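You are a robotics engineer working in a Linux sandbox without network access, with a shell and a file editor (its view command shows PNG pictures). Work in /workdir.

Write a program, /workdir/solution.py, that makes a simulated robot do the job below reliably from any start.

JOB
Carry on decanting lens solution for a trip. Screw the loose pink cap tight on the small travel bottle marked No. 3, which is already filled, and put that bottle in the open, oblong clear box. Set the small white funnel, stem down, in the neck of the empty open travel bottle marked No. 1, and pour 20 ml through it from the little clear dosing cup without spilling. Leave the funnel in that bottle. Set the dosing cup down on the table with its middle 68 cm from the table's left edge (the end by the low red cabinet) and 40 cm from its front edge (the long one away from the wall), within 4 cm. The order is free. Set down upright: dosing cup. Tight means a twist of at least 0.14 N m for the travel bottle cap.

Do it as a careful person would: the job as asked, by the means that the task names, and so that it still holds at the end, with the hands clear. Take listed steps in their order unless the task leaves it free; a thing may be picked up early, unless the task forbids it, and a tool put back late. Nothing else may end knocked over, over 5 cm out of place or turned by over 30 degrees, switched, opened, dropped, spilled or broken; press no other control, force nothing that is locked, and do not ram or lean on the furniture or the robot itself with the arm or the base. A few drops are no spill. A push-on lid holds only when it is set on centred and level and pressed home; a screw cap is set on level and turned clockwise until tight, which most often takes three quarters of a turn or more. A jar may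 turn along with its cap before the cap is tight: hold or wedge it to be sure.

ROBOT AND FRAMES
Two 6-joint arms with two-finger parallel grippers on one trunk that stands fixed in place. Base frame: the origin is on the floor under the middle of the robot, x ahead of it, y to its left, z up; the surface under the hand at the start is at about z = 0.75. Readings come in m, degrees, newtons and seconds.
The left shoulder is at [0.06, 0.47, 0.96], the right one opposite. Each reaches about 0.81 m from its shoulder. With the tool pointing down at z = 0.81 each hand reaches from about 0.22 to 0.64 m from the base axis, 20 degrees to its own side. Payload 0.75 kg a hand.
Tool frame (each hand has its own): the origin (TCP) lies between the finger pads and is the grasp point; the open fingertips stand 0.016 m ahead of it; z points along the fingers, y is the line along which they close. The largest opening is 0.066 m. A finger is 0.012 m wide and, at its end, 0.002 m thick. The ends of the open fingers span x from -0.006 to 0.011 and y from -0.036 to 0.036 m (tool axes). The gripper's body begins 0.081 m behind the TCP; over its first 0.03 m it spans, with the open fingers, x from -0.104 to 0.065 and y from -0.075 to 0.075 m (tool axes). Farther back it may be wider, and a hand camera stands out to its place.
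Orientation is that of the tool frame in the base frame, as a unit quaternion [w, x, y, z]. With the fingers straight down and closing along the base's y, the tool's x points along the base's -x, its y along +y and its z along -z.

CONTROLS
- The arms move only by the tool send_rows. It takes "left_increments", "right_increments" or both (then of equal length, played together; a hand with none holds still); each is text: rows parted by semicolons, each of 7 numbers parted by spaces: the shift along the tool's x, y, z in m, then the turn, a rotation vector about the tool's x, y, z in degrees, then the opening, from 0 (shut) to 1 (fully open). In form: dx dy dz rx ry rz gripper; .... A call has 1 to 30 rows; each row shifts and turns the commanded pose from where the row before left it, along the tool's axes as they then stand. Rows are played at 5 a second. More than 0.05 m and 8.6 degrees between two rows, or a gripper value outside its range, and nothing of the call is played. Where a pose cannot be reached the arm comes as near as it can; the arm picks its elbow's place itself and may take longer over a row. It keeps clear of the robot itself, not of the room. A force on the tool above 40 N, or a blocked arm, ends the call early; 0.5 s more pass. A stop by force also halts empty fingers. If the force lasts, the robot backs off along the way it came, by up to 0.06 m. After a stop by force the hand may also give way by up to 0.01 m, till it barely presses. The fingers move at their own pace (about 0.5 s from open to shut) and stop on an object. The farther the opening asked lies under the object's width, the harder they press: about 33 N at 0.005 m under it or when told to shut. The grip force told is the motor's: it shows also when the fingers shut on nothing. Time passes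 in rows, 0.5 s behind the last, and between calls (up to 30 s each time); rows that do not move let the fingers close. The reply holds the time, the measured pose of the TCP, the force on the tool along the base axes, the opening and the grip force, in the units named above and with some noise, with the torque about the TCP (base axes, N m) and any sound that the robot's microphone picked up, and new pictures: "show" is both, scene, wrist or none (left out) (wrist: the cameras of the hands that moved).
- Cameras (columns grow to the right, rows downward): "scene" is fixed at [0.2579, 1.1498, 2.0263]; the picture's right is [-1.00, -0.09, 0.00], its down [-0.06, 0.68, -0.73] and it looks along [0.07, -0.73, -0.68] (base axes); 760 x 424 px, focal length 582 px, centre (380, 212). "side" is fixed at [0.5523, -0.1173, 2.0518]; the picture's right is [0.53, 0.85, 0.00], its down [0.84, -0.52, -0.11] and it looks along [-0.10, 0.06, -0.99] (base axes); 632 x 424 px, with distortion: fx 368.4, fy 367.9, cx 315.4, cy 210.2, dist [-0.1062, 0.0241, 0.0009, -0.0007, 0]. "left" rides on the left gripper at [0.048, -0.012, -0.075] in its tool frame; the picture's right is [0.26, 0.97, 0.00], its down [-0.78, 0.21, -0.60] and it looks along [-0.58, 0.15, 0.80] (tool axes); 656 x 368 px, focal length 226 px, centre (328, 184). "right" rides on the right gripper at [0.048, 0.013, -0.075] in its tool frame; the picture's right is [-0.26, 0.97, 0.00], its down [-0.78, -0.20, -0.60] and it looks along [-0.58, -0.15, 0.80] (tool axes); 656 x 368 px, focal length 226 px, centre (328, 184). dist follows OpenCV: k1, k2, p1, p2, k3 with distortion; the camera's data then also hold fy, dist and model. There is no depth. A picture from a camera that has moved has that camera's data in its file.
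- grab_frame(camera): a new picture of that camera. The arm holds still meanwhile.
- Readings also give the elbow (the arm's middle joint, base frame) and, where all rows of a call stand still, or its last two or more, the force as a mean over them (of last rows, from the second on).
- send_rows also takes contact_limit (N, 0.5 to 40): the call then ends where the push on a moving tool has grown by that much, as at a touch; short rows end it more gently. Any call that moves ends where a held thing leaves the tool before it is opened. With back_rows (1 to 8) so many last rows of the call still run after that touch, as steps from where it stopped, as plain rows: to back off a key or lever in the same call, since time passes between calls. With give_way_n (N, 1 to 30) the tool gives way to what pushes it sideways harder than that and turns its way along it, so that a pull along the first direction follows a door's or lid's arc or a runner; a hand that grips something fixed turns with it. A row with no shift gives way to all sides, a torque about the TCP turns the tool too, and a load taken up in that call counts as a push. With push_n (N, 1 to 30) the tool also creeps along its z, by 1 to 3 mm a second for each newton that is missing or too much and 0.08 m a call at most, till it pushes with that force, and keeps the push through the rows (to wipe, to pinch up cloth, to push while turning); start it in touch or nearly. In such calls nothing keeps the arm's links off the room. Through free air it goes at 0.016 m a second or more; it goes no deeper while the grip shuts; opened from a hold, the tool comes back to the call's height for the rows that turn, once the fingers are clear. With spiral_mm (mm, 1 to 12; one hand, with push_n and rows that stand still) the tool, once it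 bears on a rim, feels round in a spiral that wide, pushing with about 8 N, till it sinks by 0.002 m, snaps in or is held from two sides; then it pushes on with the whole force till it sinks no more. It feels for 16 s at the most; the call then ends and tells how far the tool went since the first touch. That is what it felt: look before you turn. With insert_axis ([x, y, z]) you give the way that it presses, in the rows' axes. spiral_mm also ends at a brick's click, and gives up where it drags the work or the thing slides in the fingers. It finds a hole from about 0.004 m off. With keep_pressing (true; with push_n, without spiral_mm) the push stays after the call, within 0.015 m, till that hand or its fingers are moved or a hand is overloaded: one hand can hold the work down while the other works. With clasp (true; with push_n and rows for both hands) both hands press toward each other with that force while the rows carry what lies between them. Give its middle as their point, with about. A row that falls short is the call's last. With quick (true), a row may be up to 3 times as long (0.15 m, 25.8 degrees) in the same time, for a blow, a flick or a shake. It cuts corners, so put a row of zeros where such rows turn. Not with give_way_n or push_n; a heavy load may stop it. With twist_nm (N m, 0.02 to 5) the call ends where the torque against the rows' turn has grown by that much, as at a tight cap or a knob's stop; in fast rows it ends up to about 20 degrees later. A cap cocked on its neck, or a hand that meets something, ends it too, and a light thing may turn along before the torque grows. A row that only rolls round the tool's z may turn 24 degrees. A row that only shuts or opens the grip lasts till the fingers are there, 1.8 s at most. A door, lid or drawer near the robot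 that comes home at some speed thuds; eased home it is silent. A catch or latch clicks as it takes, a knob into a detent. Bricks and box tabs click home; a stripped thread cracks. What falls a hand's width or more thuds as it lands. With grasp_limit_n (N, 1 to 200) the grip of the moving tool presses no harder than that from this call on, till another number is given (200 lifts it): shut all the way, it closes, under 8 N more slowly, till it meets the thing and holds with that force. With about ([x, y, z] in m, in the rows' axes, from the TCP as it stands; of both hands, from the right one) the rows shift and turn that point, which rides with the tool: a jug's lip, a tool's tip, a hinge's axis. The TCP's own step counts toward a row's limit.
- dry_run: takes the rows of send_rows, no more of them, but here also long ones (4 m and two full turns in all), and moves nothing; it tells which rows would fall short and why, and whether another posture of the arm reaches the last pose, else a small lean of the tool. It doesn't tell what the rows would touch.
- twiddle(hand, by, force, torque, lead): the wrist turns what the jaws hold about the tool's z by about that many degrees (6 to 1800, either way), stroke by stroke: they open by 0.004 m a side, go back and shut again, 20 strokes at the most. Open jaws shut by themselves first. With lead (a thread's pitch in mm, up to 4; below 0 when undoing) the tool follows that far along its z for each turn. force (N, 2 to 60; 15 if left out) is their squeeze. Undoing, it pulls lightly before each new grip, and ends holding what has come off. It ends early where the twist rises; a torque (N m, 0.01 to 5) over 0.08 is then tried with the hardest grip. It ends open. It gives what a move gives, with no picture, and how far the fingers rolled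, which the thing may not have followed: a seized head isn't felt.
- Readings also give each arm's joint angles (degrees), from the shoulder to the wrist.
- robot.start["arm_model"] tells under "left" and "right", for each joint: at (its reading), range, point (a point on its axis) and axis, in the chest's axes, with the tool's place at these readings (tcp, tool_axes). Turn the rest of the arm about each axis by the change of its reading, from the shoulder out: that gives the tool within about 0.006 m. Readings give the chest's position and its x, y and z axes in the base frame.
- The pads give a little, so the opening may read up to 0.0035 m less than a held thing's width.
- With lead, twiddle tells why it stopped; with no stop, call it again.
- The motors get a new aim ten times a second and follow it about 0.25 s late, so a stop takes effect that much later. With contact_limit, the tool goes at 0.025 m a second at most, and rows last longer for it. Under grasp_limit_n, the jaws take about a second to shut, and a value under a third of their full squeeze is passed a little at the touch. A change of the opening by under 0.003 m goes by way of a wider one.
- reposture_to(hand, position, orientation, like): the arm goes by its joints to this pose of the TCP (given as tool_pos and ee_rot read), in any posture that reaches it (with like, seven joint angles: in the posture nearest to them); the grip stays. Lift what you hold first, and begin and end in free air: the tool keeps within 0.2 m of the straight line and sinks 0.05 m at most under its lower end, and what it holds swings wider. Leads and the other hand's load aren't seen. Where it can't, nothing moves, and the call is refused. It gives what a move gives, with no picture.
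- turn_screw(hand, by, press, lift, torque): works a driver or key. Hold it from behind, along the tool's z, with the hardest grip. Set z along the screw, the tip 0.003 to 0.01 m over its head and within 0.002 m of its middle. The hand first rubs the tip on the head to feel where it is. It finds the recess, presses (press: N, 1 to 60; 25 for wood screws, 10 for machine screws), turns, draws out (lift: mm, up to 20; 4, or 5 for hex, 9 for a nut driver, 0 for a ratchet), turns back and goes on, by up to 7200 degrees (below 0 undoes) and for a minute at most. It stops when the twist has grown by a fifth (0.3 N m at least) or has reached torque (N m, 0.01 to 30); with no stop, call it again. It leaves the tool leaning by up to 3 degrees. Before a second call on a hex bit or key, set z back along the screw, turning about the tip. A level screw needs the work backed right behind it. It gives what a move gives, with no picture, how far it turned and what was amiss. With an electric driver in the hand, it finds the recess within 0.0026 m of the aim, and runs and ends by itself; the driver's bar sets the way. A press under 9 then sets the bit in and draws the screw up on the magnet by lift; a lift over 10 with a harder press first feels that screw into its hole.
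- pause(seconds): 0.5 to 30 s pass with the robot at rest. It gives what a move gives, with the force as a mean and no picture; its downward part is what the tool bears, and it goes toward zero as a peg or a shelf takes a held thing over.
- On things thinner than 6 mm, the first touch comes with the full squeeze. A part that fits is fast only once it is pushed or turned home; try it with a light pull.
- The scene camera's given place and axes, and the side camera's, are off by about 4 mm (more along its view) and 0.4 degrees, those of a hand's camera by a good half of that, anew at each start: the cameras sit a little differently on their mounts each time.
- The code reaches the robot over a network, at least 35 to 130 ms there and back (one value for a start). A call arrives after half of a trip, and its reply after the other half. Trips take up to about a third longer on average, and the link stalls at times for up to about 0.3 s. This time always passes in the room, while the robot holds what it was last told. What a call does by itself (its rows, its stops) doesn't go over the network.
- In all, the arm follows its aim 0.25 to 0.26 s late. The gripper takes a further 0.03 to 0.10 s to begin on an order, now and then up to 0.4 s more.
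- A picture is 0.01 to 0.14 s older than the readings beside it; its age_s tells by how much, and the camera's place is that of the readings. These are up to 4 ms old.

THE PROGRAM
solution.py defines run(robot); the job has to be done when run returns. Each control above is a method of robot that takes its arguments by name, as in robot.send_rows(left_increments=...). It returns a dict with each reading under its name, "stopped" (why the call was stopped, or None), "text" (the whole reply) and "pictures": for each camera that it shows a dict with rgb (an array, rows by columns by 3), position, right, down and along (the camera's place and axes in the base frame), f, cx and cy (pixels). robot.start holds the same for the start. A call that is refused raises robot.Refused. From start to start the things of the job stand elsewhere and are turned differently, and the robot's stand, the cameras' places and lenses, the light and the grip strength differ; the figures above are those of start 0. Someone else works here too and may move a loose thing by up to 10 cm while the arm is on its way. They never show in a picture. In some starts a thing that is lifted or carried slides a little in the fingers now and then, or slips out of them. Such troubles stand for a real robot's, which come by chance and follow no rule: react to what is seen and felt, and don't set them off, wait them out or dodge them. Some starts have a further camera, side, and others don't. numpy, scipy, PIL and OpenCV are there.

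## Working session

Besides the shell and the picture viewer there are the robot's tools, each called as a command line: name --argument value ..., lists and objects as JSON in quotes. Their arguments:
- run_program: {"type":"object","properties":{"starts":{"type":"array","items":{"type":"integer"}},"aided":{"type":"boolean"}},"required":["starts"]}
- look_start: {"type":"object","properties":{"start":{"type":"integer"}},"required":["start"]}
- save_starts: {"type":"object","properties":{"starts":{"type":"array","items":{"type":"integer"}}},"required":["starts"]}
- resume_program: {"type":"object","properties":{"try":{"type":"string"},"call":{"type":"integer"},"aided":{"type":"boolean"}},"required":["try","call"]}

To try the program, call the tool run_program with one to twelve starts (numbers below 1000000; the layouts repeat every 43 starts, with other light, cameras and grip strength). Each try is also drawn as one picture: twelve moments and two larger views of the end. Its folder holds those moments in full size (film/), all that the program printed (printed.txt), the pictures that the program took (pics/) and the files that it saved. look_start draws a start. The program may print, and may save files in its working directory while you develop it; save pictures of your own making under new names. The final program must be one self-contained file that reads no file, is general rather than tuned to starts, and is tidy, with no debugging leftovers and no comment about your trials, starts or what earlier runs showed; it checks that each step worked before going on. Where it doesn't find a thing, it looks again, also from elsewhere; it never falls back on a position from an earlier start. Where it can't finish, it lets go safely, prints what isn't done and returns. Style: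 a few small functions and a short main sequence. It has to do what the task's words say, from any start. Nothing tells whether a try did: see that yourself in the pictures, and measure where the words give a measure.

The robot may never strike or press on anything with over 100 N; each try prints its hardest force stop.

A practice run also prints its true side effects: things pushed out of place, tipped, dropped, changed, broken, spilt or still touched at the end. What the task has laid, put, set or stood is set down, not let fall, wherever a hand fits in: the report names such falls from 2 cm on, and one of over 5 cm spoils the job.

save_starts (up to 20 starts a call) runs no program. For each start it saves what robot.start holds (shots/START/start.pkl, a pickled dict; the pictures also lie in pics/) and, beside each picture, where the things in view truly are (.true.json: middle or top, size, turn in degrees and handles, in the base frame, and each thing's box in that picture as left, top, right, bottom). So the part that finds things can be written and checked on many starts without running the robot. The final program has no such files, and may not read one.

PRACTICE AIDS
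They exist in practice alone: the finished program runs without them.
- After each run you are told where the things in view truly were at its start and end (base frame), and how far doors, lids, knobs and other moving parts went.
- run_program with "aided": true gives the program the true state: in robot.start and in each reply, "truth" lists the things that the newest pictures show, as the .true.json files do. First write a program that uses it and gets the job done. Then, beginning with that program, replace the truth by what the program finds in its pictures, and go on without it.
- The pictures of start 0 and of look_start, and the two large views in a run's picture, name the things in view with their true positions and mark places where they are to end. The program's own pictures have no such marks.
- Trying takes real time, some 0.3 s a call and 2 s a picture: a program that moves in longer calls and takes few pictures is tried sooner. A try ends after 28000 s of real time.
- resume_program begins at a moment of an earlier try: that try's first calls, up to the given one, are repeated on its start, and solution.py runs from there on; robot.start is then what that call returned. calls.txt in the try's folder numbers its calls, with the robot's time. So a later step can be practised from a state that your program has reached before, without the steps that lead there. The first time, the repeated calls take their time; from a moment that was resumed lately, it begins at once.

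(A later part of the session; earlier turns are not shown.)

```bash
cd /workdir && wc -l src/*.py && cat src/a_head.py src/b_arm.py
```

```text
   42 src/a_head.py
  301 src/b_arm.py
  267 src/c_vision.py
  144 src/d_world.py
  197 src/e_search.py
  123 src/f_handling.py
  211 src/g_job.py
 1285 total
"""Cap and pack the filled travel bottle, fill the empty one through the funnel, park the cup.

The wood has almost no blue in it, so clear, white and pink things stand out in the blue
channel, and their outlines are fitted there. Every sighting also calibrates the joint
readings, so that the hands go where the cameras see things. Lengths are in m, angles in degrees.
"""
from collections import namedtuple
from contextlib import suppress
from copy import copy

import cv2
import numpy as np
from scipy.ndimage import map_coordinates
from scipy.optimize import least_squares, minimize
from scipy.spatial.transform import Rotation

TABLE = 0.75
SAFE = 0.125  # the height over the table from which on nothing is in the way
STAND = (0.175, 0.084)  # the front of the robot's stand, and its height over the table
UP = np.array([0.0, 0.0, 1.0])
ORIGIN = np.zeros(3)

# Outlines of the round things as (radius, height), from the foot up.
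CAP = np.array([(12.8, 0), (12.8, 21.4), (12.3, 22)]) / 1000
CUP = np.array([(15.5, 0), (20.4, 41)]) / 1000
CUP_TAPER = 2 * (CUP[1, 0] - CUP[0, 0]) / CUP[1, 1]
FUNNEL = np.array([(4.9, 0), (6, 24.8), (24.5, 51), (25.3, 56)]) / 1000
BOTTLE = np.array([(15.7, 0), (16.7, 2), (16.7, 52.4), (15.7, 55.2), (9.3, 61), (9.3, 79)]) / 1000
CAPPED = np.vstack([BOTTLE[:4], [0.0128, 0.058], CAP[1:] + [0, 0.063]])
FUNNELLED = np.vstack([BOTTLE, FUNNEL[2:] + [0, 0.052]])
ML_PER_M = 875  # of liquid in a bottle
BOX_RIM, BOX_FLOOR = np.array([(81, 45, 61), (70, 35, 0)]) / 1000  # half length, half width, height


class Trouble(Exception):
    """A step did not work out."""


class NoRoom(Trouble):
    """No way was found to reach a thing or a place."""


# ---------------------------------------------------------------- geometry

def about_y(degrees):
    c, s = np.cos(np.radians(degrees)), np.sin(np.radians(degrees))
    return np.array([[c, 0, s], [0, 1, 0], [-s, 0, c]])


def about_z(degrees):
    c, s = np.cos(np.radians(degrees)), np.sin(np.radians(degrees))
    return np.array([[c, -s, 0], [s, c, 0], [0, 0, 1]])


def unit(v):
    return v / np.linalg.norm(v, axis=-1, keepdims=True)


def apart(a, b):
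    """The level distance between two places."""
    return float(np.hypot(a[0] - b[0], a[1] - b[1]))


def angle(a, b):
    return float(np.degrees(np.arccos(np.clip(unit(a) @ unit(b), -1, 1))))


def on_table(xy, height=0.0):
    return np.array([xy[0], xy[1], TABLE + height])


class Pose(namedtuple("Pose", "origin axes")):
    def place(self, local):
        return self.origin + np.asarray(local) @ self.axes.T

    def local(self, place):
        return (np.asarray(place) - self.origin) @ self.axes

    def then(self, other):
        return Pose(self.place(other.origin), self.axes @ other.axes)

    def to(self, other):
        """The other pose as seen from this one."""
        return Pose(self.local(other.origin), self.axes.T @ other.axes)


def standing(foot, axis):
    """The pose of a round thing."""
    across = unit(np.cross(axis, [0.3, 0.9, 0.1]))
    return Pose(foot, np.transpose([across, np.cross(axis, across), axis]))


def given_camera(picture):
    return Pose(np.array(picture["position"]), np.transpose([picture[k] for k in ("right", "down", "along")]))


# ---------------------------------------------------------------- arms

UPPER_ARM, FOREARM, HAND = np.array([0.06, 0.0, 0.3]), 0.3, 0.1997
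JOINT_LOW = np.array([-170, -100, 32, -170, -100, -172])
JOINT_HIGH = np.array([170, 67, 172, 170, 120, 172])
ELBOW_BENT = 50  # with a straighter elbow, friction alone reads as a force that stops the arm
JOINT_DOUBT = np.array([1.2, 1.5, 1.5, 3.5, 2.5, 3.0])  # how far the readings may be off
LEAD_RISING = np.array([0.07, -0.25, 0.05, 0, 0.1, 0])  # how far a joint's aim has to lead it
LEAD_FALLING = np.array([-0.07, -1.6, -0.7, 0, -0.3, 0])

Load = namedtuple("Load", "thing foot up")  # a held thing, with its foot and axis in tool axes


def leaning(tilt, roll=0.0):
    """The vertical in the axes of a tool that leans outward from straight down and is rolled."""
    return (about_y(180 - tilt) @ about_z(roll))[2]


class Arm:
    """One arm. Its joints are heading, shoulder, elbow, forearm roll, wrist and tool roll."""

    def __init__(self, robot, side, readings):
        self.robot, self.side, self.readings = robot, side, readings
        self.shoulder = np.array([0.06, 0.47 if side == "left" else -0.47, 0.96])
        self.offsets = np.zeros(6)  # true joint angles less their readings
        self.camera = self.read_pose().to(given_camera(readings["pictures"][side]))  # in tool axes
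        self.aim, self.synced = self.joints(), False
        self.up, self.roll, self.opening, self.load, self.gap = -UP, None, 1.0, None, None

    def read(self, name):
        return self.readings[f"{self.side}_{name}"]

    def chain(self, q):
        fore = about_z(q[0]) @ about_y(q[1] + q[2])
        axes = fore @ about_z(q[3]) @ about_y(q[4]) @ about_z(q[5])
        elbow = self.shoulder + about_z(q[0]) @ about_y(q[1]) @ UPPER_ARM
        return Pose(elbow + FOREARM * fore[:, 2] + HAND * axes[:, 2], axes)

    def read_pose(self):
        axes = Rotation.from_quat(np.roll(self.read("ee_rot"), -1)).as_matrix()
        return Pose(np.array(self.read("tool_pos")), axes)

    def joints(self):
        """The joint readings, sharpened with the finer reading of the tool's place."""
        q = np.delete(self.read("joint angles"), 2) * ([-1, 1, 1, -1, 1, -1] if self.side == "left" else 1)
        at = self.chain(q).origin
        slopes = np.array([self.chain(q + step).origin - at for step in np.eye(6)]).T
        return q + np.linalg.lstsq(slopes, self.read("tool_pos") - at, rcond=None)[0]

    def pose(self):
        """Where the tool truly is."""
        return self.chain(self.joints() + self.offsets)

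    def posture(self, place, up, point=ORIGIN, roll=None):
        """Joint readings that bring a point of the tool to a place with its direction `up` vertical.

        With `roll` the last joint is set and the forearm levels the tool. Without it the forearm
        stays unrolled, which lets the wrist pass through straight. None if it is out of reach.
        """
        tilt = angle(up, -UP)
        if roll is None and tilt < 12:
            roll = self.aim[5]
        q = np.zeros(6)
        q[0] = np.degrees(np.arctan2(*(place - self.shoulder)[1::-1]))
        q[5] = np.degrees(np.arctan2(up[1], -up[0])) if roll is None else roll
        axes = about_z(q[0]) @ about_y(180 - tilt) @ about_z(q[5])
        wrist = place - axes @ (point + HAND * UP) - self.shoulder
        if np.linalg.norm(wrist) > 0.615:
            return None
        span = min(np.linalg.norm(wrist), 0.595)
        bend = np.degrees(np.arccos(span / 0.606))
        q[1:3] = angle(wrist, UP) - bend - 11, 2 * bend + 11
        q[4] = 180 - tilt - q[1] - q[2]
        free = [0, 1, 2, 4, 5] if roll is None else [0, 1, 2, 3, 4]

        def miss(q):
            tool = self.chain(q + self.offsets)
            return np.r_[tool.place(point) - place, 0.2 * (tool.axes @ up - UP)]

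        for _ in range(12):
            error = miss(q)
            if np.linalg.norm(error) < 1e-5:
                return q if np.all((JOINT_LOW < q) & (q < JOINT_HIGH)) else None
            slopes = np.array([miss(q + 0.01 * np.eye(6)[j]) - error for j in free]).T / 0.01
            q[free] -= np.clip(np.linalg.lstsq(slopes, error, rcond=None)[0], -15, 15)
        return None

    def call(self, control, **arguments):
        reply = getattr(self.robot, control)(**arguments)
        self.readings.update(reply)
        if reply["stopped"] or "short" in reply["text"] or {"push_n", "twist_nm"} & set(arguments):
            self.forget_aim()
        return reply

    def forget_aim(self):
        self.aim, self.synced = self.joints(), False
        self.roll = None if self.roll is None else self.aim[5]

    def rows(self, steps, **options):
        """Play steps given as shift and turn in tool axes."""
        text = "; ".join(" ".join(f"{v:.6f}" for v in (*step, self.opening)) for step in steps)
        return self.call("send_rows", **{f"{self.side}_increments": text}, **options)

    def sync(self):
        """Make the robot's own aim known again by naming it outright."""
        goal = self.aim * [1, 1, 1, abs(self.aim[3]) > 1.5, 1, 1]
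        tool = self.chain(goal)
        like = np.insert(goal * ([-1, 1, 1, -1, 1, -1] if self.side == "left" else 1), 2, 0)
        self.call("reposture_to", hand=self.side, position=tool.origin.tolist(), like=like.tolist(),
                  orientation=np.roll(Rotation.from_matrix(tool.axes).as_quat(), 1).tolist())
        self.aim, self.synced = goal, True

    def step(self, start, end):
        """The row that leads from one posture to another."""
        step = self.chain(start).to(self.chain(end))
        return np.r_[step.origin, Rotation.from_matrix(step.axes).as_rotvec(degrees=True)]

    def follow(self, aims, speed):
        """Lead the aim through joint positions, starting and ending softly."""
        aims = np.vstack([self.aim, *(np.linspace(p, q, 2 + int(np.abs(p - q).max() / 8))[1:]
                                      for p, q in zip([self.aim, *aims], aims))])
        lengths = [max(*np.linalg.norm(self.step(p, q).reshape(2, 3), axis=1) * [1, 0.0065], 0.006 * np.abs(p - q).max())
                   for p, q in zip(aims, aims[1:])]
        marks = np.r_[0, np.cumsum(np.add(lengths, 1e-6))]
        ends = np.linspace(0, marks[-1], 2 + int(marks[-1] / (3.8 * speed)))
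        for start, end in zip(ends, ends[1:]):
            t = np.linspace(0, 1, 2 + int(1.5 * (end - start) / (0.2 * speed)))[1:]
            steps = []
            for mark in start + (end - start) * t * t * (3 - 2 * t):
                q = np.array([np.interp(mark, marks, column) for column in aims.T])
                if abs(q[4]) < 2 and mark < marks[-1]:
                    q[4] = np.copysign(2, q[4])  # the robot's own solver sticks at a straight wrist
                steps.append(self.step(self.aim, q))
                self.aim = q
            reply = self.rows(steps + [np.zeros(6)])
            if reply["stopped"] or "short" in reply["text"]:
                raise Trouble(f"the {self.side} arm was held up: {reply['stopped'] or 'out of reach'}")

    def glide(self, postures, speed=0.15):
        """Go through postures, aiming as far ahead of each joint as its friction needs."""
        if not self.synced:
            self.sync()
        now = self.joints()
        lag, aims = self.aim - now, []
        for goal in postures:
            lag = np.where(goal > now + 0.05, np.maximum(lag, LEAD_RISING), lag)
            lag = np.where(goal < now - 0.05, np.minimum(lag, LEAD_FALLING), lag)
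            aims.append(goal + lag * [1, 1, 1, 0, 1, 0])
            now = goal
        self.follow(aims, speed)

    def reach(self, place, up, point=ORIGIN, roll=None):
        posture = self.posture(place, up, point, roll)
        if posture is None:
            raise Trouble(f"the {self.side} arm cannot reach {np.round(place, 2)}")
        return posture

    def go(self, place, up, point=ORIGIN, roll=None, speed=0.15, within=np.inf):
        """Bring a point of the tool to a place along a straight line, and correct what is left."""
        goal, start = self.reach(place, up, point, roll), self.pose().place(point)
        count = int(np.linalg.norm(place - start) / 0.03) + 1
        alike = angle(up, self.up) < 5 and (roll is None) == (self.roll is None)
        way = [self.posture(start + t * (place - start), unit(self.up + t * (up - self.up)), point,
                            None if roll is None else self.aim[5] + t * (roll - self.aim[5]))
               for t in np.arange(1, count) / count if alike]
        self.up, self.roll = up, roll
        self.glide([q for q in way if q is not None] + [goal], speed)
        for _ in range(4):
            if np.linalg.norm((self.pose().place(point) - place) * [1, 1, 0.6]) > within:
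                self.glide([goal], speed)

    def move(self, place, point=ORIGIN, **manner):
        """Go to a place without turning the hand."""
        self.go(place, self.up, point, self.roll, **manner)

    def carry(self, foot, **manner):
        """Bring the load's foot to a place, with the load upright."""
        self.go(foot, self.load.up, self.load.foot, self.roll, **manner)

    def load_foot(self):
        return self.pose().place(self.load.foot)

    def hang(self, up):
        """How far the fingers or their load hang below the TCP."""
        return max(0.02, -self.load.foot @ up if self.load else 0)

    def rise(self):
        shortfall = TABLE + SAFE + self.hang(self.up) - self.pose().origin[2]
        if shortfall > 0.008:
            self.move(self.pose().origin + shortfall * UP, speed=0.1)

    def travel(self, place, up, point=ORIGIN, roll=None):
        """Go to a place by way of the safe height."""
        self.rise()
        shortfall = TABLE + SAFE + self.hang(up) + point @ up - place[2]
        self.go(place + max(shortfall, 0) * UP, up, point, roll, speed=0.12 if self.load else 0.2)
        if shortfall > 0:
            self.move(place, point, speed=0.1)

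    def turns_to(self, foot):
        """The turns of heading, shoulder and wrist that bring the load's foot to a place nearby."""
        q, joints = self.joints() + self.offsets, np.eye(6)[[0, 1, 4]]
        slopes = np.array([self.chain(q + 0.1 * joint).place(self.load.foot) - self.load_foot() for joint in joints]) / 0.1
        return np.linalg.solve(slopes.T, foot - self.load_foot()) @ joints

    def nudge(self, turns):
        self.follow([self.aim + turns], 0.03)

    def home_in(self, foot):
        """Sink the load's foot right through a place and a little beyond it.

        The elbow moves in jerks, so it rests. Heading and wrist take aim, and the shoulder does the rest.
        """
        self.carry(foot + 0.02 * UP, speed=0.04, within=0.004)
        for _ in range(40):
            turns = self.turns_to(foot)
            off = np.abs(turns) > [0.025, 0.8, 1, 1, 0.07, 1]
            if not off.any():
                break
            steps = 0.6 * turns + np.sign(turns) * [0.015, 0, 0, 0, 0.04, 0]
            steps[1] = np.clip(turns[1] - 0.6, 0, 0.4)
            self.nudge(steps * off)
        self.nudge(self.turns_to(foot - 0.007 * UP) * [0, 1, 0, 0, 0, 0])

    def park(self):
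        wrist = self.shoulder + [0.27, 0, 0.26]
        if not self.synced or apart(self.pose().place(-HAND * UP), wrist) > 0.02:
            self.rise()
            self.sync()
            self.travel(wrist, self.load.up if self.load else -UP, -HAND * UP, self.roll if self.load else 0)

    def view(self):
        picture = self.rows([np.zeros(6)], show="wrist")["pictures"][self.side]
        return View(picture, self.pose().then(self.camera))

    def grip(self, width, force=None):
        """Open the fingers to a width, or shut them with a force."""
        self.opening = min(width / 0.066, 1.0)
        self.rows([np.zeros(6)] * (8 if force else 3), **({"grasp_limit_n": force} if force else {}))
        self.gap = self.read("finger_gap")

    def balls(self, gap):
        """The hand as balls in tool axes: x, y, z and radius."""
        finger = np.linspace([0.003, gap / 2 + 0.001, 0.009, 0.008], [0, gap / 2 + 0.012, -0.065, 0.024], 6)
        rail = [[x, y, -0.1, 0.024] for x in (-0.015, 0.015) for y in np.linspace(-0.055, 0.055, 5)]
        return np.vstack([finger, finger * [1, -1, 1, 1], rail, [*self.camera.origin, 0.015],
                          [-0.08, 0, -0.11, 0.035], [0, 0, -0.15, 0.04], [0, 0, -0.2, 0.04]])
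```

```bash
cd /workdir && cat src/c_vision.py src/d_world.py
```

```text
# ---------------------------------------------------------------- pictures

EDGE_BLOOM = 0.4  # pixels by which blur widens a bright thing
FINGERTIPS = np.array([[0.0083, -0.0335, 0.016], [0.0080, 0.0335, 0.016]])  # their inner corners

Fit = namedtuple("Fit", "foot axis score")


class View:
    """A picture with its camera and the maps that outlines are fitted to."""

    def __init__(self, picture, camera=None):
        self.picture, self.camera = picture, camera or given_camera(picture)
        self.focal = np.array([picture["f"], picture.get("fy", picture["f"])])
        self.centre = np.array([picture["cx"], picture["cy"]]) - 0.5
        self.dist = picture.get("dist", (0, 0))
        rgb = picture["rgb"].astype(np.float32)
        red, green, blue = cv2.split(cv2.GaussianBlur(rgb, (0, 0), 1.2))
        self.wood = (blue < 0.45 * red) & (green < 0.75 * red) & (green > 0.4 * red) & (red > 35)
        level = np.percentile(red[self.wood], 70) if self.wood.sum() > 500 else 150
        self.rgb = rgb * np.float32(150 / level)
        pink = (blue > 0.95 * green) & (green < 0.8 * red) & (blue > 0.5 * red) & (red - green > 0.05 * level)
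        self.pink = pink.astype(np.float32)
        dark = ((red - blue < 0.12 * level) & (red < 0.42 * level) & ~pink).astype(np.uint8)
        dark = cv2.dilate(cv2.morphologyEx(dark, cv2.MORPH_OPEN, np.ones((7, 7))), np.ones((7, 7)))
        self.free = np.pad(1 - dark[2:-2, 2:-2], 2).astype(np.float32)  # not hidden by the robot
        self.grey = np.clip((np.minimum(blue, green - 0.2 * red) / (red + 1) - 0.36) / 0.12, -1, 1) * self.free
        self.shade_with(self.rgb[..., 2])

    def shade_with(self, shade):
        """Choose the map in which things are brighter than the wood."""
        self.shade = cv2.GaussianBlur(shade, (0, 0), 0.6)
        slope = np.dstack(np.gradient(np.log(cv2.GaussianBlur(self.shade, (0, 0), 0.7) + 15))[::-1])
        self.slope = slope * (self.free / np.sqrt((slope ** 2).sum(2) + 0.05 ** 2))[..., None]
        return self

    def pinkness(self):
        """This view for the pink cap, which has little blue in it when the hand shades it."""
        return copy(self).shade_with(np.maximum(2 * (self.rgb[..., 2] - self.rgb[..., 1]) + 150, 0))

    def stretch(self, x):
        r2 = (x * x).sum(-1, keepdims=True)
        return 1 + self.dist[0] * r2 + self.dist[1] * r2 * r2

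    def project(self, places):
        x = self.camera.local(places)
        x = x[..., :2] / np.maximum(x[..., 2:], 1e-3)
        return x * self.stretch(x) * self.focal + self.centre

    def ray(self, pixels):
        seen = x = (np.asarray(pixels) - self.centre) / self.focal
        for _ in range(5):
            x = seen / self.stretch(x)
        return unit(np.concatenate([x, np.ones_like(x[..., :1])], -1) @ self.camera.axes.T)

    def at_height(self, pixels, z):
        rays = self.ray(pixels)
        return self.camera.origin + rays * (z - self.camera.origin[2]) / rays[..., 2:]

    def hide(self, shape, foot, axis):
        """Leave out what lies behind a round thing."""
        turns = np.linspace(0, 2 * np.pi, 24)
        rings = [standing(foot, axis).place(np.c_[np.cos(turns), np.sin(turns), np.ones(24)] * [r + 0.001, r + 0.001, z])
                 for r, z in shape]
        for pair in zip(rings, rings[1:]):
            cv2.fillConvexPoly(self.free, cv2.convexHull(self.project(np.vstack(pair)).astype(np.int32)), 0)
        self.slope, self.grey = self.slope * self.free[..., None], self.grey * self.free


def sample(image, pixels):
    return map_coordinates(image, np.moveaxis(pixels, -1, 0)[::-1], order=1, mode="nearest")


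def silhouette(shape, eye):
    """Points and outward normals of a round shape's outline as seen from an eye, in its own axes."""
    sides = np.diff(shape, axis=0)
    slants = np.r_[-np.pi / 2, np.arctan2(-sides[:, 0], sides[:, 1]), np.pi / 2]
    parts, around = [], np.linspace(0, 2 * np.pi, 72, endpoint=False)
    for (r, z), low, high in zip(shape, slants, slants[1:]):
        slant = np.arctan((r - eye[0] * np.cos(around) - eye[1] * np.sin(around)) / (eye[2] - z + 1e-9))
        parts.append(np.stack(np.broadcast_arrays(r, z, around, slant), 1)[(low <= slant) & (slant <= high)])
    for corner, side, slant in zip(shape, sides, slants[1:]):
        count = 1 + int(np.linalg.norm(side) / 0.0015)
        r, z = (corner + side * (np.arange(count)[:, None] + 0.5) / count).T
        cosine = (r + np.tan(slant) * (z - eye[2])) / (np.hypot(*eye[:2]) + 1e-9)
        for sign in (1, -1):
            turn = np.arctan2(eye[1], eye[0]) + sign * np.arccos(np.clip(cosine, -1, 1))
            parts.append(np.stack(np.broadcast_arrays(r, z, turn, slant), 1)[np.abs(cosine) < 1])
    r, z, turn, slant = np.vstack(parts).T
    points = np.c_[r * np.cos(turn), r * np.sin(turn), z]
    normals = np.c_[np.cos(slant) * np.cos(turn), np.cos(slant) * np.sin(turn), np.sin(slant)]
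    levels = np.r_[shape[:, 1], np.linspace(0, shape[-1, 1], 30)]
    along = (levels - eye[2]) / (points[:, 2:] - eye[2] + 1e-9)
    passing = np.hypot(*(eye[i] + along * (points[:, i:i + 1] - eye[i]) for i in (0, 1)))
    outer = (passing - np.interp(levels, shape[:, 1], shape[:, 0])).min(1) > -2e-4
    return points[outer], normals[outer]


def outline(view, shape, foot, axis):
    """The outline of a thing in a view: places, pixels and the pixels' outward normals."""
    body = standing(foot, axis)
    points, normals = silhouette(shape, body.local(view.camera.origin))
    places = body.place(points)
    pixels = view.project(places)
    keep = np.unique(np.round(pixels / 1.5), axis=0, return_index=True)[1]
    return places[keep], pixels[keep], unit((normals @ body.axes.T @ view.camera.axes)[keep, :2])


def slide(view, shape, foot, axis, span):
    """Shift an outline across the view, at three distances, to where the edges suit it best."""
    fits = []
    sight = foot + axis * shape[:, 1].mean() - view.camera.origin
    for scale in (0.94, 1.0, 1.06):
        tried = foot + sight * (scale - 1)
        _, pixels, normals = outline(view, shape, tried, axis)
        pixel_size = scale * max(sight @ view.camera.axes[:, 2], 0.03) / view.focal[0]
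        reach = 1 + int(span / pixel_size)
        inside = np.all((pixels > -reach) & (pixels < np.add(view.shade.shape[::-1], reach - 1)), axis=1)
        slope = np.pad(view.slope, ((2 * reach,) * 2, (2 * reach,) * 2, (0, 0)))
        votes = np.zeros((2 * reach + 1,) * 2)
        for (u, v), normal in zip(np.round(pixels[inside]).astype(int) + reach, normals[inside]):
            votes -= slope[v:v + 2 * reach + 1, u:u + 2 * reach + 1] @ normal
        shift = np.array(np.unravel_index(votes.argmax(), votes.shape)[::-1]) - reach
        fits.append(Fit(tried + view.camera.axes[:, :2] @ shift * pixel_size, axis, votes.max() / len(pixels)))
    return max(fits, key=lambda fit: fit.score)


def nearest_edges(view, pixels, normals, reach):
    """How far outward of each outline pixel the edge lies, and how clear it is (0 to 1)."""
    steps = np.arange(-reach - 2, reach + 2.01, 0.25)
    shade = sample(view.shade, pixels[:, None] + steps[:, None] * normals[:, None])
    fall, steps = shade[:, :-6] - shade[:, 6:], steps[3:-3]
    clear = np.tanh(fall / (shade[:, 6:] + 15) / 0.6) * np.exp(-0.5 * (steps / reach) ** 2)
    clear *= (fall >= np.roll(fall, 1, 1)) & (fall >= np.roll(fall, -1, 1))
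    return steps[clear.argmax(1)] - EDGE_BLOOM, np.clip(clear.max(1), 0, 1) * sample(view.free, pixels)


def snap(view, shape, foot, axis, lean):
    """Draw an outline onto the nearest edges; its axis may change by about `lean` degrees."""
    turned = np.zeros(3)
    stiffness = 2 / np.r_[[0.02] * 3, [np.radians(lean)] * 3]
    for reach in (4, 3, 2, 2, 1.5, 1.5):
        places, pixels, normals = outline(view, shape, foot, axis)
        gaps, clear = nearest_edges(view, pixels, normals, reach)
        middle = foot + axis * shape[:, 1].mean()
        nudges = [*np.eye(3), *(np.cross(e, places - middle) for e in np.eye(3))]
        slopes = np.array([((view.project(places + 1e-5 * n) - pixels) * normals).sum(1) for n in nudges]).T / 1e-5
        change = np.zeros(6)
        for _ in range(5):
            weights = np.sqrt(clear / (1 + ((gaps - slopes @ change) / (0.3 * reach)) ** 2))
            change = np.linalg.lstsq(np.vstack([slopes * weights[:, None], np.diag(stiffness)]),
                                     np.r_[gaps * weights, stiffness * np.r_[ORIGIN, -turned]], rcond=None)[0]
        turned += change[3:]
        axis = Rotation.from_rotvec(change[3:]).apply(axis)
        foot = middle + change[:3] - axis * shape[:, 1].mean()
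    seen = max(sample(view.free, pixels).sum(), 0.5 * len(pixels))
    return Fit(foot, axis, (clear * np.exp(-0.5 * (gaps - slopes @ change) ** 2)).sum() / seen)


def locate(view, shape, foot, axis=UP, span=0.02, lean=2.0):
    """Fit a thing that is within about `span` of where it is expected."""
    for width in (span, 0.004):
        foot = slide(view, shape, foot, axis, width).foot
    return snap(view, shape, foot, axis, lean)


def score_spots(view, shape, spots):
    """How well a standing shape suits the edges at each of many spots, and how much of it is in view."""
    scores, seen = np.zeros((2, len(spots)))
    toward = (view.camera.origin - spots) @ [1, 1j, 0]
    rings = np.round(np.abs(toward) / 0.05)
    maps = np.dstack([view.slope, view.free])
    for ring in np.unique(rings):
        these = rings == ring
        points, normals = silhouette(shape, np.array([0.05 * ring, 0, view.camera.origin[2] - TABLE]))
        keep = np.unique(np.round(points / 0.004), axis=0, return_index=True)[1]
        turn = np.exp(1j * np.angle(toward[these]))[:, None]
        points, normals = (np.stack(np.broadcast_arrays((turn * (v @ [1, 1j, 0])).real, (turn * (v @ [1, 1j, 0])).imag,
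                                                        v[:, 2]), -1) for v in (points[keep], normals[keep]))
        pixels = view.project(spots[these, None] + points).astype(np.float32)
        found = cv2.remap(maps, pixels, None, cv2.INTER_LINEAR)
        scores[these] = -(found[..., :2] * unit(normals @ view.camera.axes[:, :2])).sum(2).mean(1)
        seen[these] = found[..., 2].mean(1)
    return scores, seen


def wall(view, fit, heights, radius):
    """Places on the side of a fitted thing that faces the camera, a row for each height."""
    across, turns = unit(np.cross(fit.axis, view.camera.origin - fit.foot)), np.linspace(-0.8, 0.8, 21)[:, None]
    around = np.cos(turns) * np.cross(across, fit.axis) + np.sin(turns) * across
    return fit.foot + np.multiply.outer(heights, fit.axis)[:, None] + radius * around


def foot_colour(view, colour, shape, fit):
    """The median of a colour map over the lowest part of a fitted thing."""
    return np.median(sample(colour, view.project(wall(view, fit, np.linspace(0.004, 0.012, 5), 0.9 * shape[0, 0]))))


def is_filled(view, fit):
    """The wood shows through an empty bottle's foot, but not through a filled one's."""
    return foot_colour(view, view.grey, BOTTLE, fit) > -0.4


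def liquid_level(view, fit):
    """How high a fitted bottle is filled. The surface has a bright near rim and is greyer than what lies behind it."""
    if foot_colour(view, view.grey, BOTTLE, fit) < 0.4:
        return 0.0
    heights = np.arange(0.008, 0.04, 0.0002)
    near, far = (view.project(wall(view, fit, heights, radius)) for radius in (0.0155, -0.0155))
    bright, grey = sample(view.shade, near).mean(1), sample(view.rgb[..., 2] / (view.rgb[..., 0] + 1), far).mean(1)
    rim = 2 * bright[10:-10] - 1.5 * bright[:-20] - 0.5 * bright[17:-3] + 50 * (grey[:-20] - grey[20:])
    return heights[10 + rim.argmax()]


def box_score(view, box):
    """How grey it is within the outline of the box (x, y, yaw), and how little so around it."""
    ring = np.c_[np.cos(np.arange(40) * np.pi / 20), np.sin(np.arange(40) * np.pi / 20), np.ones(40)]
    ring = np.sign(ring) * np.abs(ring) ** 0.35
    corners = Pose(on_table(box), about_z(box[2])).place(np.vstack([ring * BOX_RIM, ring * BOX_FLOOR]))
    hull = cv2.convexHull(view.project(corners).astype(np.float32))[:, 0]
    hull = np.vstack([hull, hull[0]])
    way = np.r_[0, np.cumsum(np.linalg.norm(np.diff(hull, axis=0), axis=1))]
    edge = np.transpose([np.interp(np.linspace(0, way[-1], 80), way, column) for column in hull.T])
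    inner, outer = (sample(view.grey, edge.mean(0) + np.multiply.outer(sizes, edge - edge.mean(0))).mean()
                    for sizes in ([0.6, 0.8, 0.9, 0.96], [1.04, 1.1, 1.2]))
    return (inner - outer) / 2


def fit_box(view, xy):
    """The x, y and yaw of the box near a place, and the score of that fit."""
    shifts = np.mgrid[-0.04:0.04:5j, -0.04:0.04:5j, 0:160:9j].reshape(3, -1).T
    guess = max(shifts + [*xy[:2], 0], key=lambda box: box_score(view, box))
    best = minimize(lambda box: -box_score(view, box), guess, method="Nelder-Mead",
                    options=dict(initial_simplex=guess + np.vstack([ORIGIN, np.diag([0.01, 0.01, 10])]), maxfev=120))
    return best.x, -best.fun


def wood_end(view, lines):
    """The place where the wood ends on lines that lead off the table side by side, or None."""
    pixels = view.project(lines)
    seen = sample(view.free, pixels)
    wood = (2 * sample(view.wood.astype(np.float32), pixels) - 1) * seen
    end = np.cumsum(wood.sum(0)).argmax()
    before, after = wood[:, max(end - 8, 0):end + 1].mean(1), wood[:, end:end + 9].mean(1)
    return lines[0, end] if 8 <= end < lines.shape[1] - 8 and np.mean(before - after > 1.2) > 0.3 else None


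def fingertip_pixels(pictures, side):
    """The inner corners of the open fingertips: they stay dark while the background changes."""
    red = np.max([picture["rgb"][..., 0] for picture in pictures], axis=0).astype(np.float32)
    red = red if side == "left" else red[:, ::-1]
    corners = []
    for corner, outward in (((234, 96), (1, -1)), ((382, 134), (-0.3, -1))):
        patch = cv2.resize(red[corner[1]:corner[1] + 40, corner[0]:corner[0] + 40], None, fx=4, fy=4)
        dark = np.argwhere(patch < np.percentile(patch, [4, 60]).mean())[:, ::-1] / 4 - 0.375 + corner
        corners.append(dark[np.argmax(dark @ outward)])
    return np.array(corners) if side == "left" else np.array(corners)[::-1] * [-1, 1] + [red.shape[1] - 1, 0]


def seat_camera(arm, pictures):
    """Shift a hand's camera to where it sees the open fingertips in their true place."""
    rays = View(pictures[0], arm.camera).ray(fingertip_pixels(pictures, arm.side))
    tips = FINGERTIPS if arm.side == "left" else FINGERTIPS[::-1] * [1, -1, 1]
    across = np.eye(3) - rays[:, :, None] * rays[:, None]
    shift = np.linalg.solve(across.sum(0) + 0.03 * np.eye(3), np.einsum("nij,nj->i", across, tips - arm.camera.origin))
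    if np.linalg.norm(shift) < 0.006:
        arm.camera = Pose(arm.camera.origin + shift, arm.camera.axes)
# ---------------------------------------------------------------- what is where

SURE_FIT, FAIR_FIT = 0.5, 0.33  # scores that tell a thing from others, and that tell it is still there
GRID = np.stack(np.meshgrid(np.arange(0.19, 0.78, 0.003), np.arange(-0.56, 0.45, 0.003), TABLE, indexing="ij"), -1)[:, :, 0]

Sighting = namedtuple("Sighting", "arm joints mark seen")


class Mark:
    """A spot on the table where a thing has stood still."""

    def __init__(self, xy):
        self.guess = self.xy = np.array(xy[:2])


class Thing:
    """A round thing, gripped at the height `waist` with a force. Its foot is None unless it is known to stand there."""

    def __init__(self, name, shape, waist, force):
        self.name, self.shape, self.waist, self.force = name, shape, waist, force
        self.height, self.width = shape[-1, 1], 2 * shape[:, 0].max()
        self.opening = min(self.width + 0.024, 0.066)
        self.foot = self.mark = None

    def stand(self, xy):
        self.foot, self.mark = on_table(xy), Mark(xy)

    def at(self, height):
        return self.foot + height * UP


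class World:
    """The arms, the things, and all sightings, from which the errors of the joint readings are reckoned."""

    def __init__(self, robot):
        self.robot = robot
        readings = dict(robot.start)
        self.left, self.right = self.arms = [Arm(robot, side, readings) for side in ("left", "right")]
        self.cap, self.full, self.empty, self.funnel, self.cup = self.things = [
            Thing("the pink cap", CAP, 0.021, 200), Thing("bottle No. 3", BOTTLE, 0.046, 15),
            Thing("bottle No. 1", BOTTLE, 0.046, 15), Thing("the funnel", FUNNEL, 0.053, 22),
            Thing("the dosing cup", CUP, 0.025, 11)]
        self.capped = Thing("the capped bottle", CAPPED, 0.078, 200)
        self.funnelled = Thing("the bottle with the funnel", FUNNELLED, 0.046, 15)
        self.box = self.bare = self.corner = None
        self.sightings, self.least_bend = [], ELBOW_BENT

    def join(self, part, bottle, whole):
        """From now on, a bottle and the part on it are one thing."""
        self.things = [whole] + [thing for thing in self.things if thing not in (part, bottle)]
        whole.foot, whole.mark = bottle.foot, bottle.mark

    def missing(self):
        held = [arm.load.thing for arm in self.arms if arm.load]
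        return [thing for thing in self.things if thing.foot is None and thing not in held]

    def need(self, *things):
        names = [thing.name for thing in self.missing() if thing in things] + ["the box"] * (self.box is None)
        if names:
            raise Trouble(f"cannot find {' and '.join(names)}")

    def use(self, arm):
        """Give an arm the room over the table."""
        (self.right if arm is self.left else self.left).park()
        return arm

    def nearest_arms(self, place):
        return sorted(self.arms, key=lambda arm: apart(arm.shoulder, place))

    def posts(self, *but):
        """All that stands on the table but some things, as upright cylinders: x, y, radius and height."""
        posts = [(*thing.foot[:2], thing.width / 2, thing.height)
                 for thing in self.things if thing.foot is not None and thing not in but]
        if self.box is not None and "box" not in but:
            posts += [(*self.box[:2] + t * about_z(self.box[2])[:2, 0], 0.052, BOX_RIM[2]) for t in (-0.04, 0, 0.04)]
        return np.reshape(posts, (-1, 4))

    def gap(self, places, *but):
        """The level distance from places to whatever stands nearest."""
        posts = self.posts(*but)
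        return (np.linalg.norm(places[..., None, :2] - posts[:, :2], axis=-1) - posts[:, 2]).min(-1, initial=1)

    def room(self, arm, posture, opening, *but):
        """How far the hand keeps from the things and the robot's stand in a posture."""
        if posture is None or posture[2] < self.least_bend:
            return -1
        balls, posts = arm.balls(opening), self.posts(*but)
        true, read = (arm.chain(q).place(balls[:, :3]) - TABLE * UP for q in (posture + arm.offsets, posture))
        read -= 0.01  # the robot keeps this much farther from its stand, going by its readings
        beside = np.c_[np.linalg.norm(true[:, None, :2] - posts[:, :2], axis=2) - posts[:, 2],
                       np.minimum(true, read)[:, 0] - STAND[0]]
        above = np.c_[true[:, 2:] - posts[:, 3], np.minimum(true, read)[:, 2] - STAND[1]]
        return (np.hypot(beside.clip(0), above.clip(0)) - balls[:, 3:]).min()

    def calibrate(self):
        marks = list({sighting.mark: None for sighting in self.sightings})

        def errors(x):
            offsets, spots = dict(zip(self.arms, x[:12].reshape(2, 6))), dict(zip(marks, x[12:].reshape(-1, 2)))
            found = [x[:12] / np.tile(JOINT_DOUBT, 2), *((spots[mark] - mark.guess) / 0.03 for mark in marks)]
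            for arm, joints, mark, (middle, height) in self.sightings:
                camera = arm.chain(joints + offsets[arm]).then(arm.camera)
                miss, far = camera.local(on_table(spots[mark], height)) - middle, np.linalg.norm(middle)
                deep = unit(middle) * (miss @ unit(middle))
                miss = (miss - deep) / (0.0007 + 0.003 * far) + deep / (0.001 + 0.05 * far ** 2)
                found.append(miss / (1 + miss @ miss / 9) ** 0.35)
            return np.concatenate(found)

        x = np.concatenate([self.left.offsets, self.right.offsets, *(mark.xy for mark in marks)])
        x = least_squares(errors, x, x_scale="jac", max_nfev=8).x
        self.left.offsets, self.right.offsets = x[:12].reshape(2, 6)
        for mark, xy in zip(marks, x[12:].reshape(-1, 2)):
            mark.xy = xy

    def sight(self, arm, view, thing, fit):
        """Take in a fit of a standing thing; its top in this latest sighting says where it is."""
        height = thing.shape[:, 1].mean()
        middle, top = view.camera.local(fit.foot + np.outer([height, thing.height], fit.axis))
        self.sightings.append(Sighting(arm, arm.joints(), thing.mark, (middle, height)))
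        self.calibrate()
        camera = arm.pose().then(arm.camera)
        ray = camera.axes @ top
        by_size, by_height = (0.0007 + 0.035 * ray @ ray) / fit.score, 0.0015 / unit(ray)[2]  # doubts about its distance
        ray *= 1 + ((TABLE + thing.height - camera.origin[2]) / ray[2] - 1) / (1 + (by_height / by_size) ** 2)
        thing.foot = camera.origin + ray - thing.height * UP

    def suits(self, view, thing, fit):
        """Whether a fit is fair, stands on a free part of the table and has the thing's colour."""
        foot = view.at_height(view.project(fit.foot), TABLE)
        pink = foot_colour(view, view.pink, thing.shape, fit) > 0.5
        return (fit.score > FAIR_FIT and abs(fit.foot[2] - TABLE) < 0.035 and pink == (thing is self.cap)
                and self.gap(foot, thing, "box") > 0.005)

    def sees(self, arm, thing, view, span=0.006):
        """Whether a hand's view has a thing about where it was. If so, its place is renewed."""
        fits = (locate(view, thing.shape, thing.foot, span=width) for width in {0.006, span} if view)
        fit = max((fit for fit in fits if self.suits(view, thing, fit)), key=lambda fit: fit.score, default=None)
        if fit:
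            self.sight(arm, view, thing, fit)
        return bool(fit)

    def confirm(self, arm, thing, view):
        if not self.sees(arm, thing, view):
            raise Trouble(f"{thing.name} is not where it should be")
```

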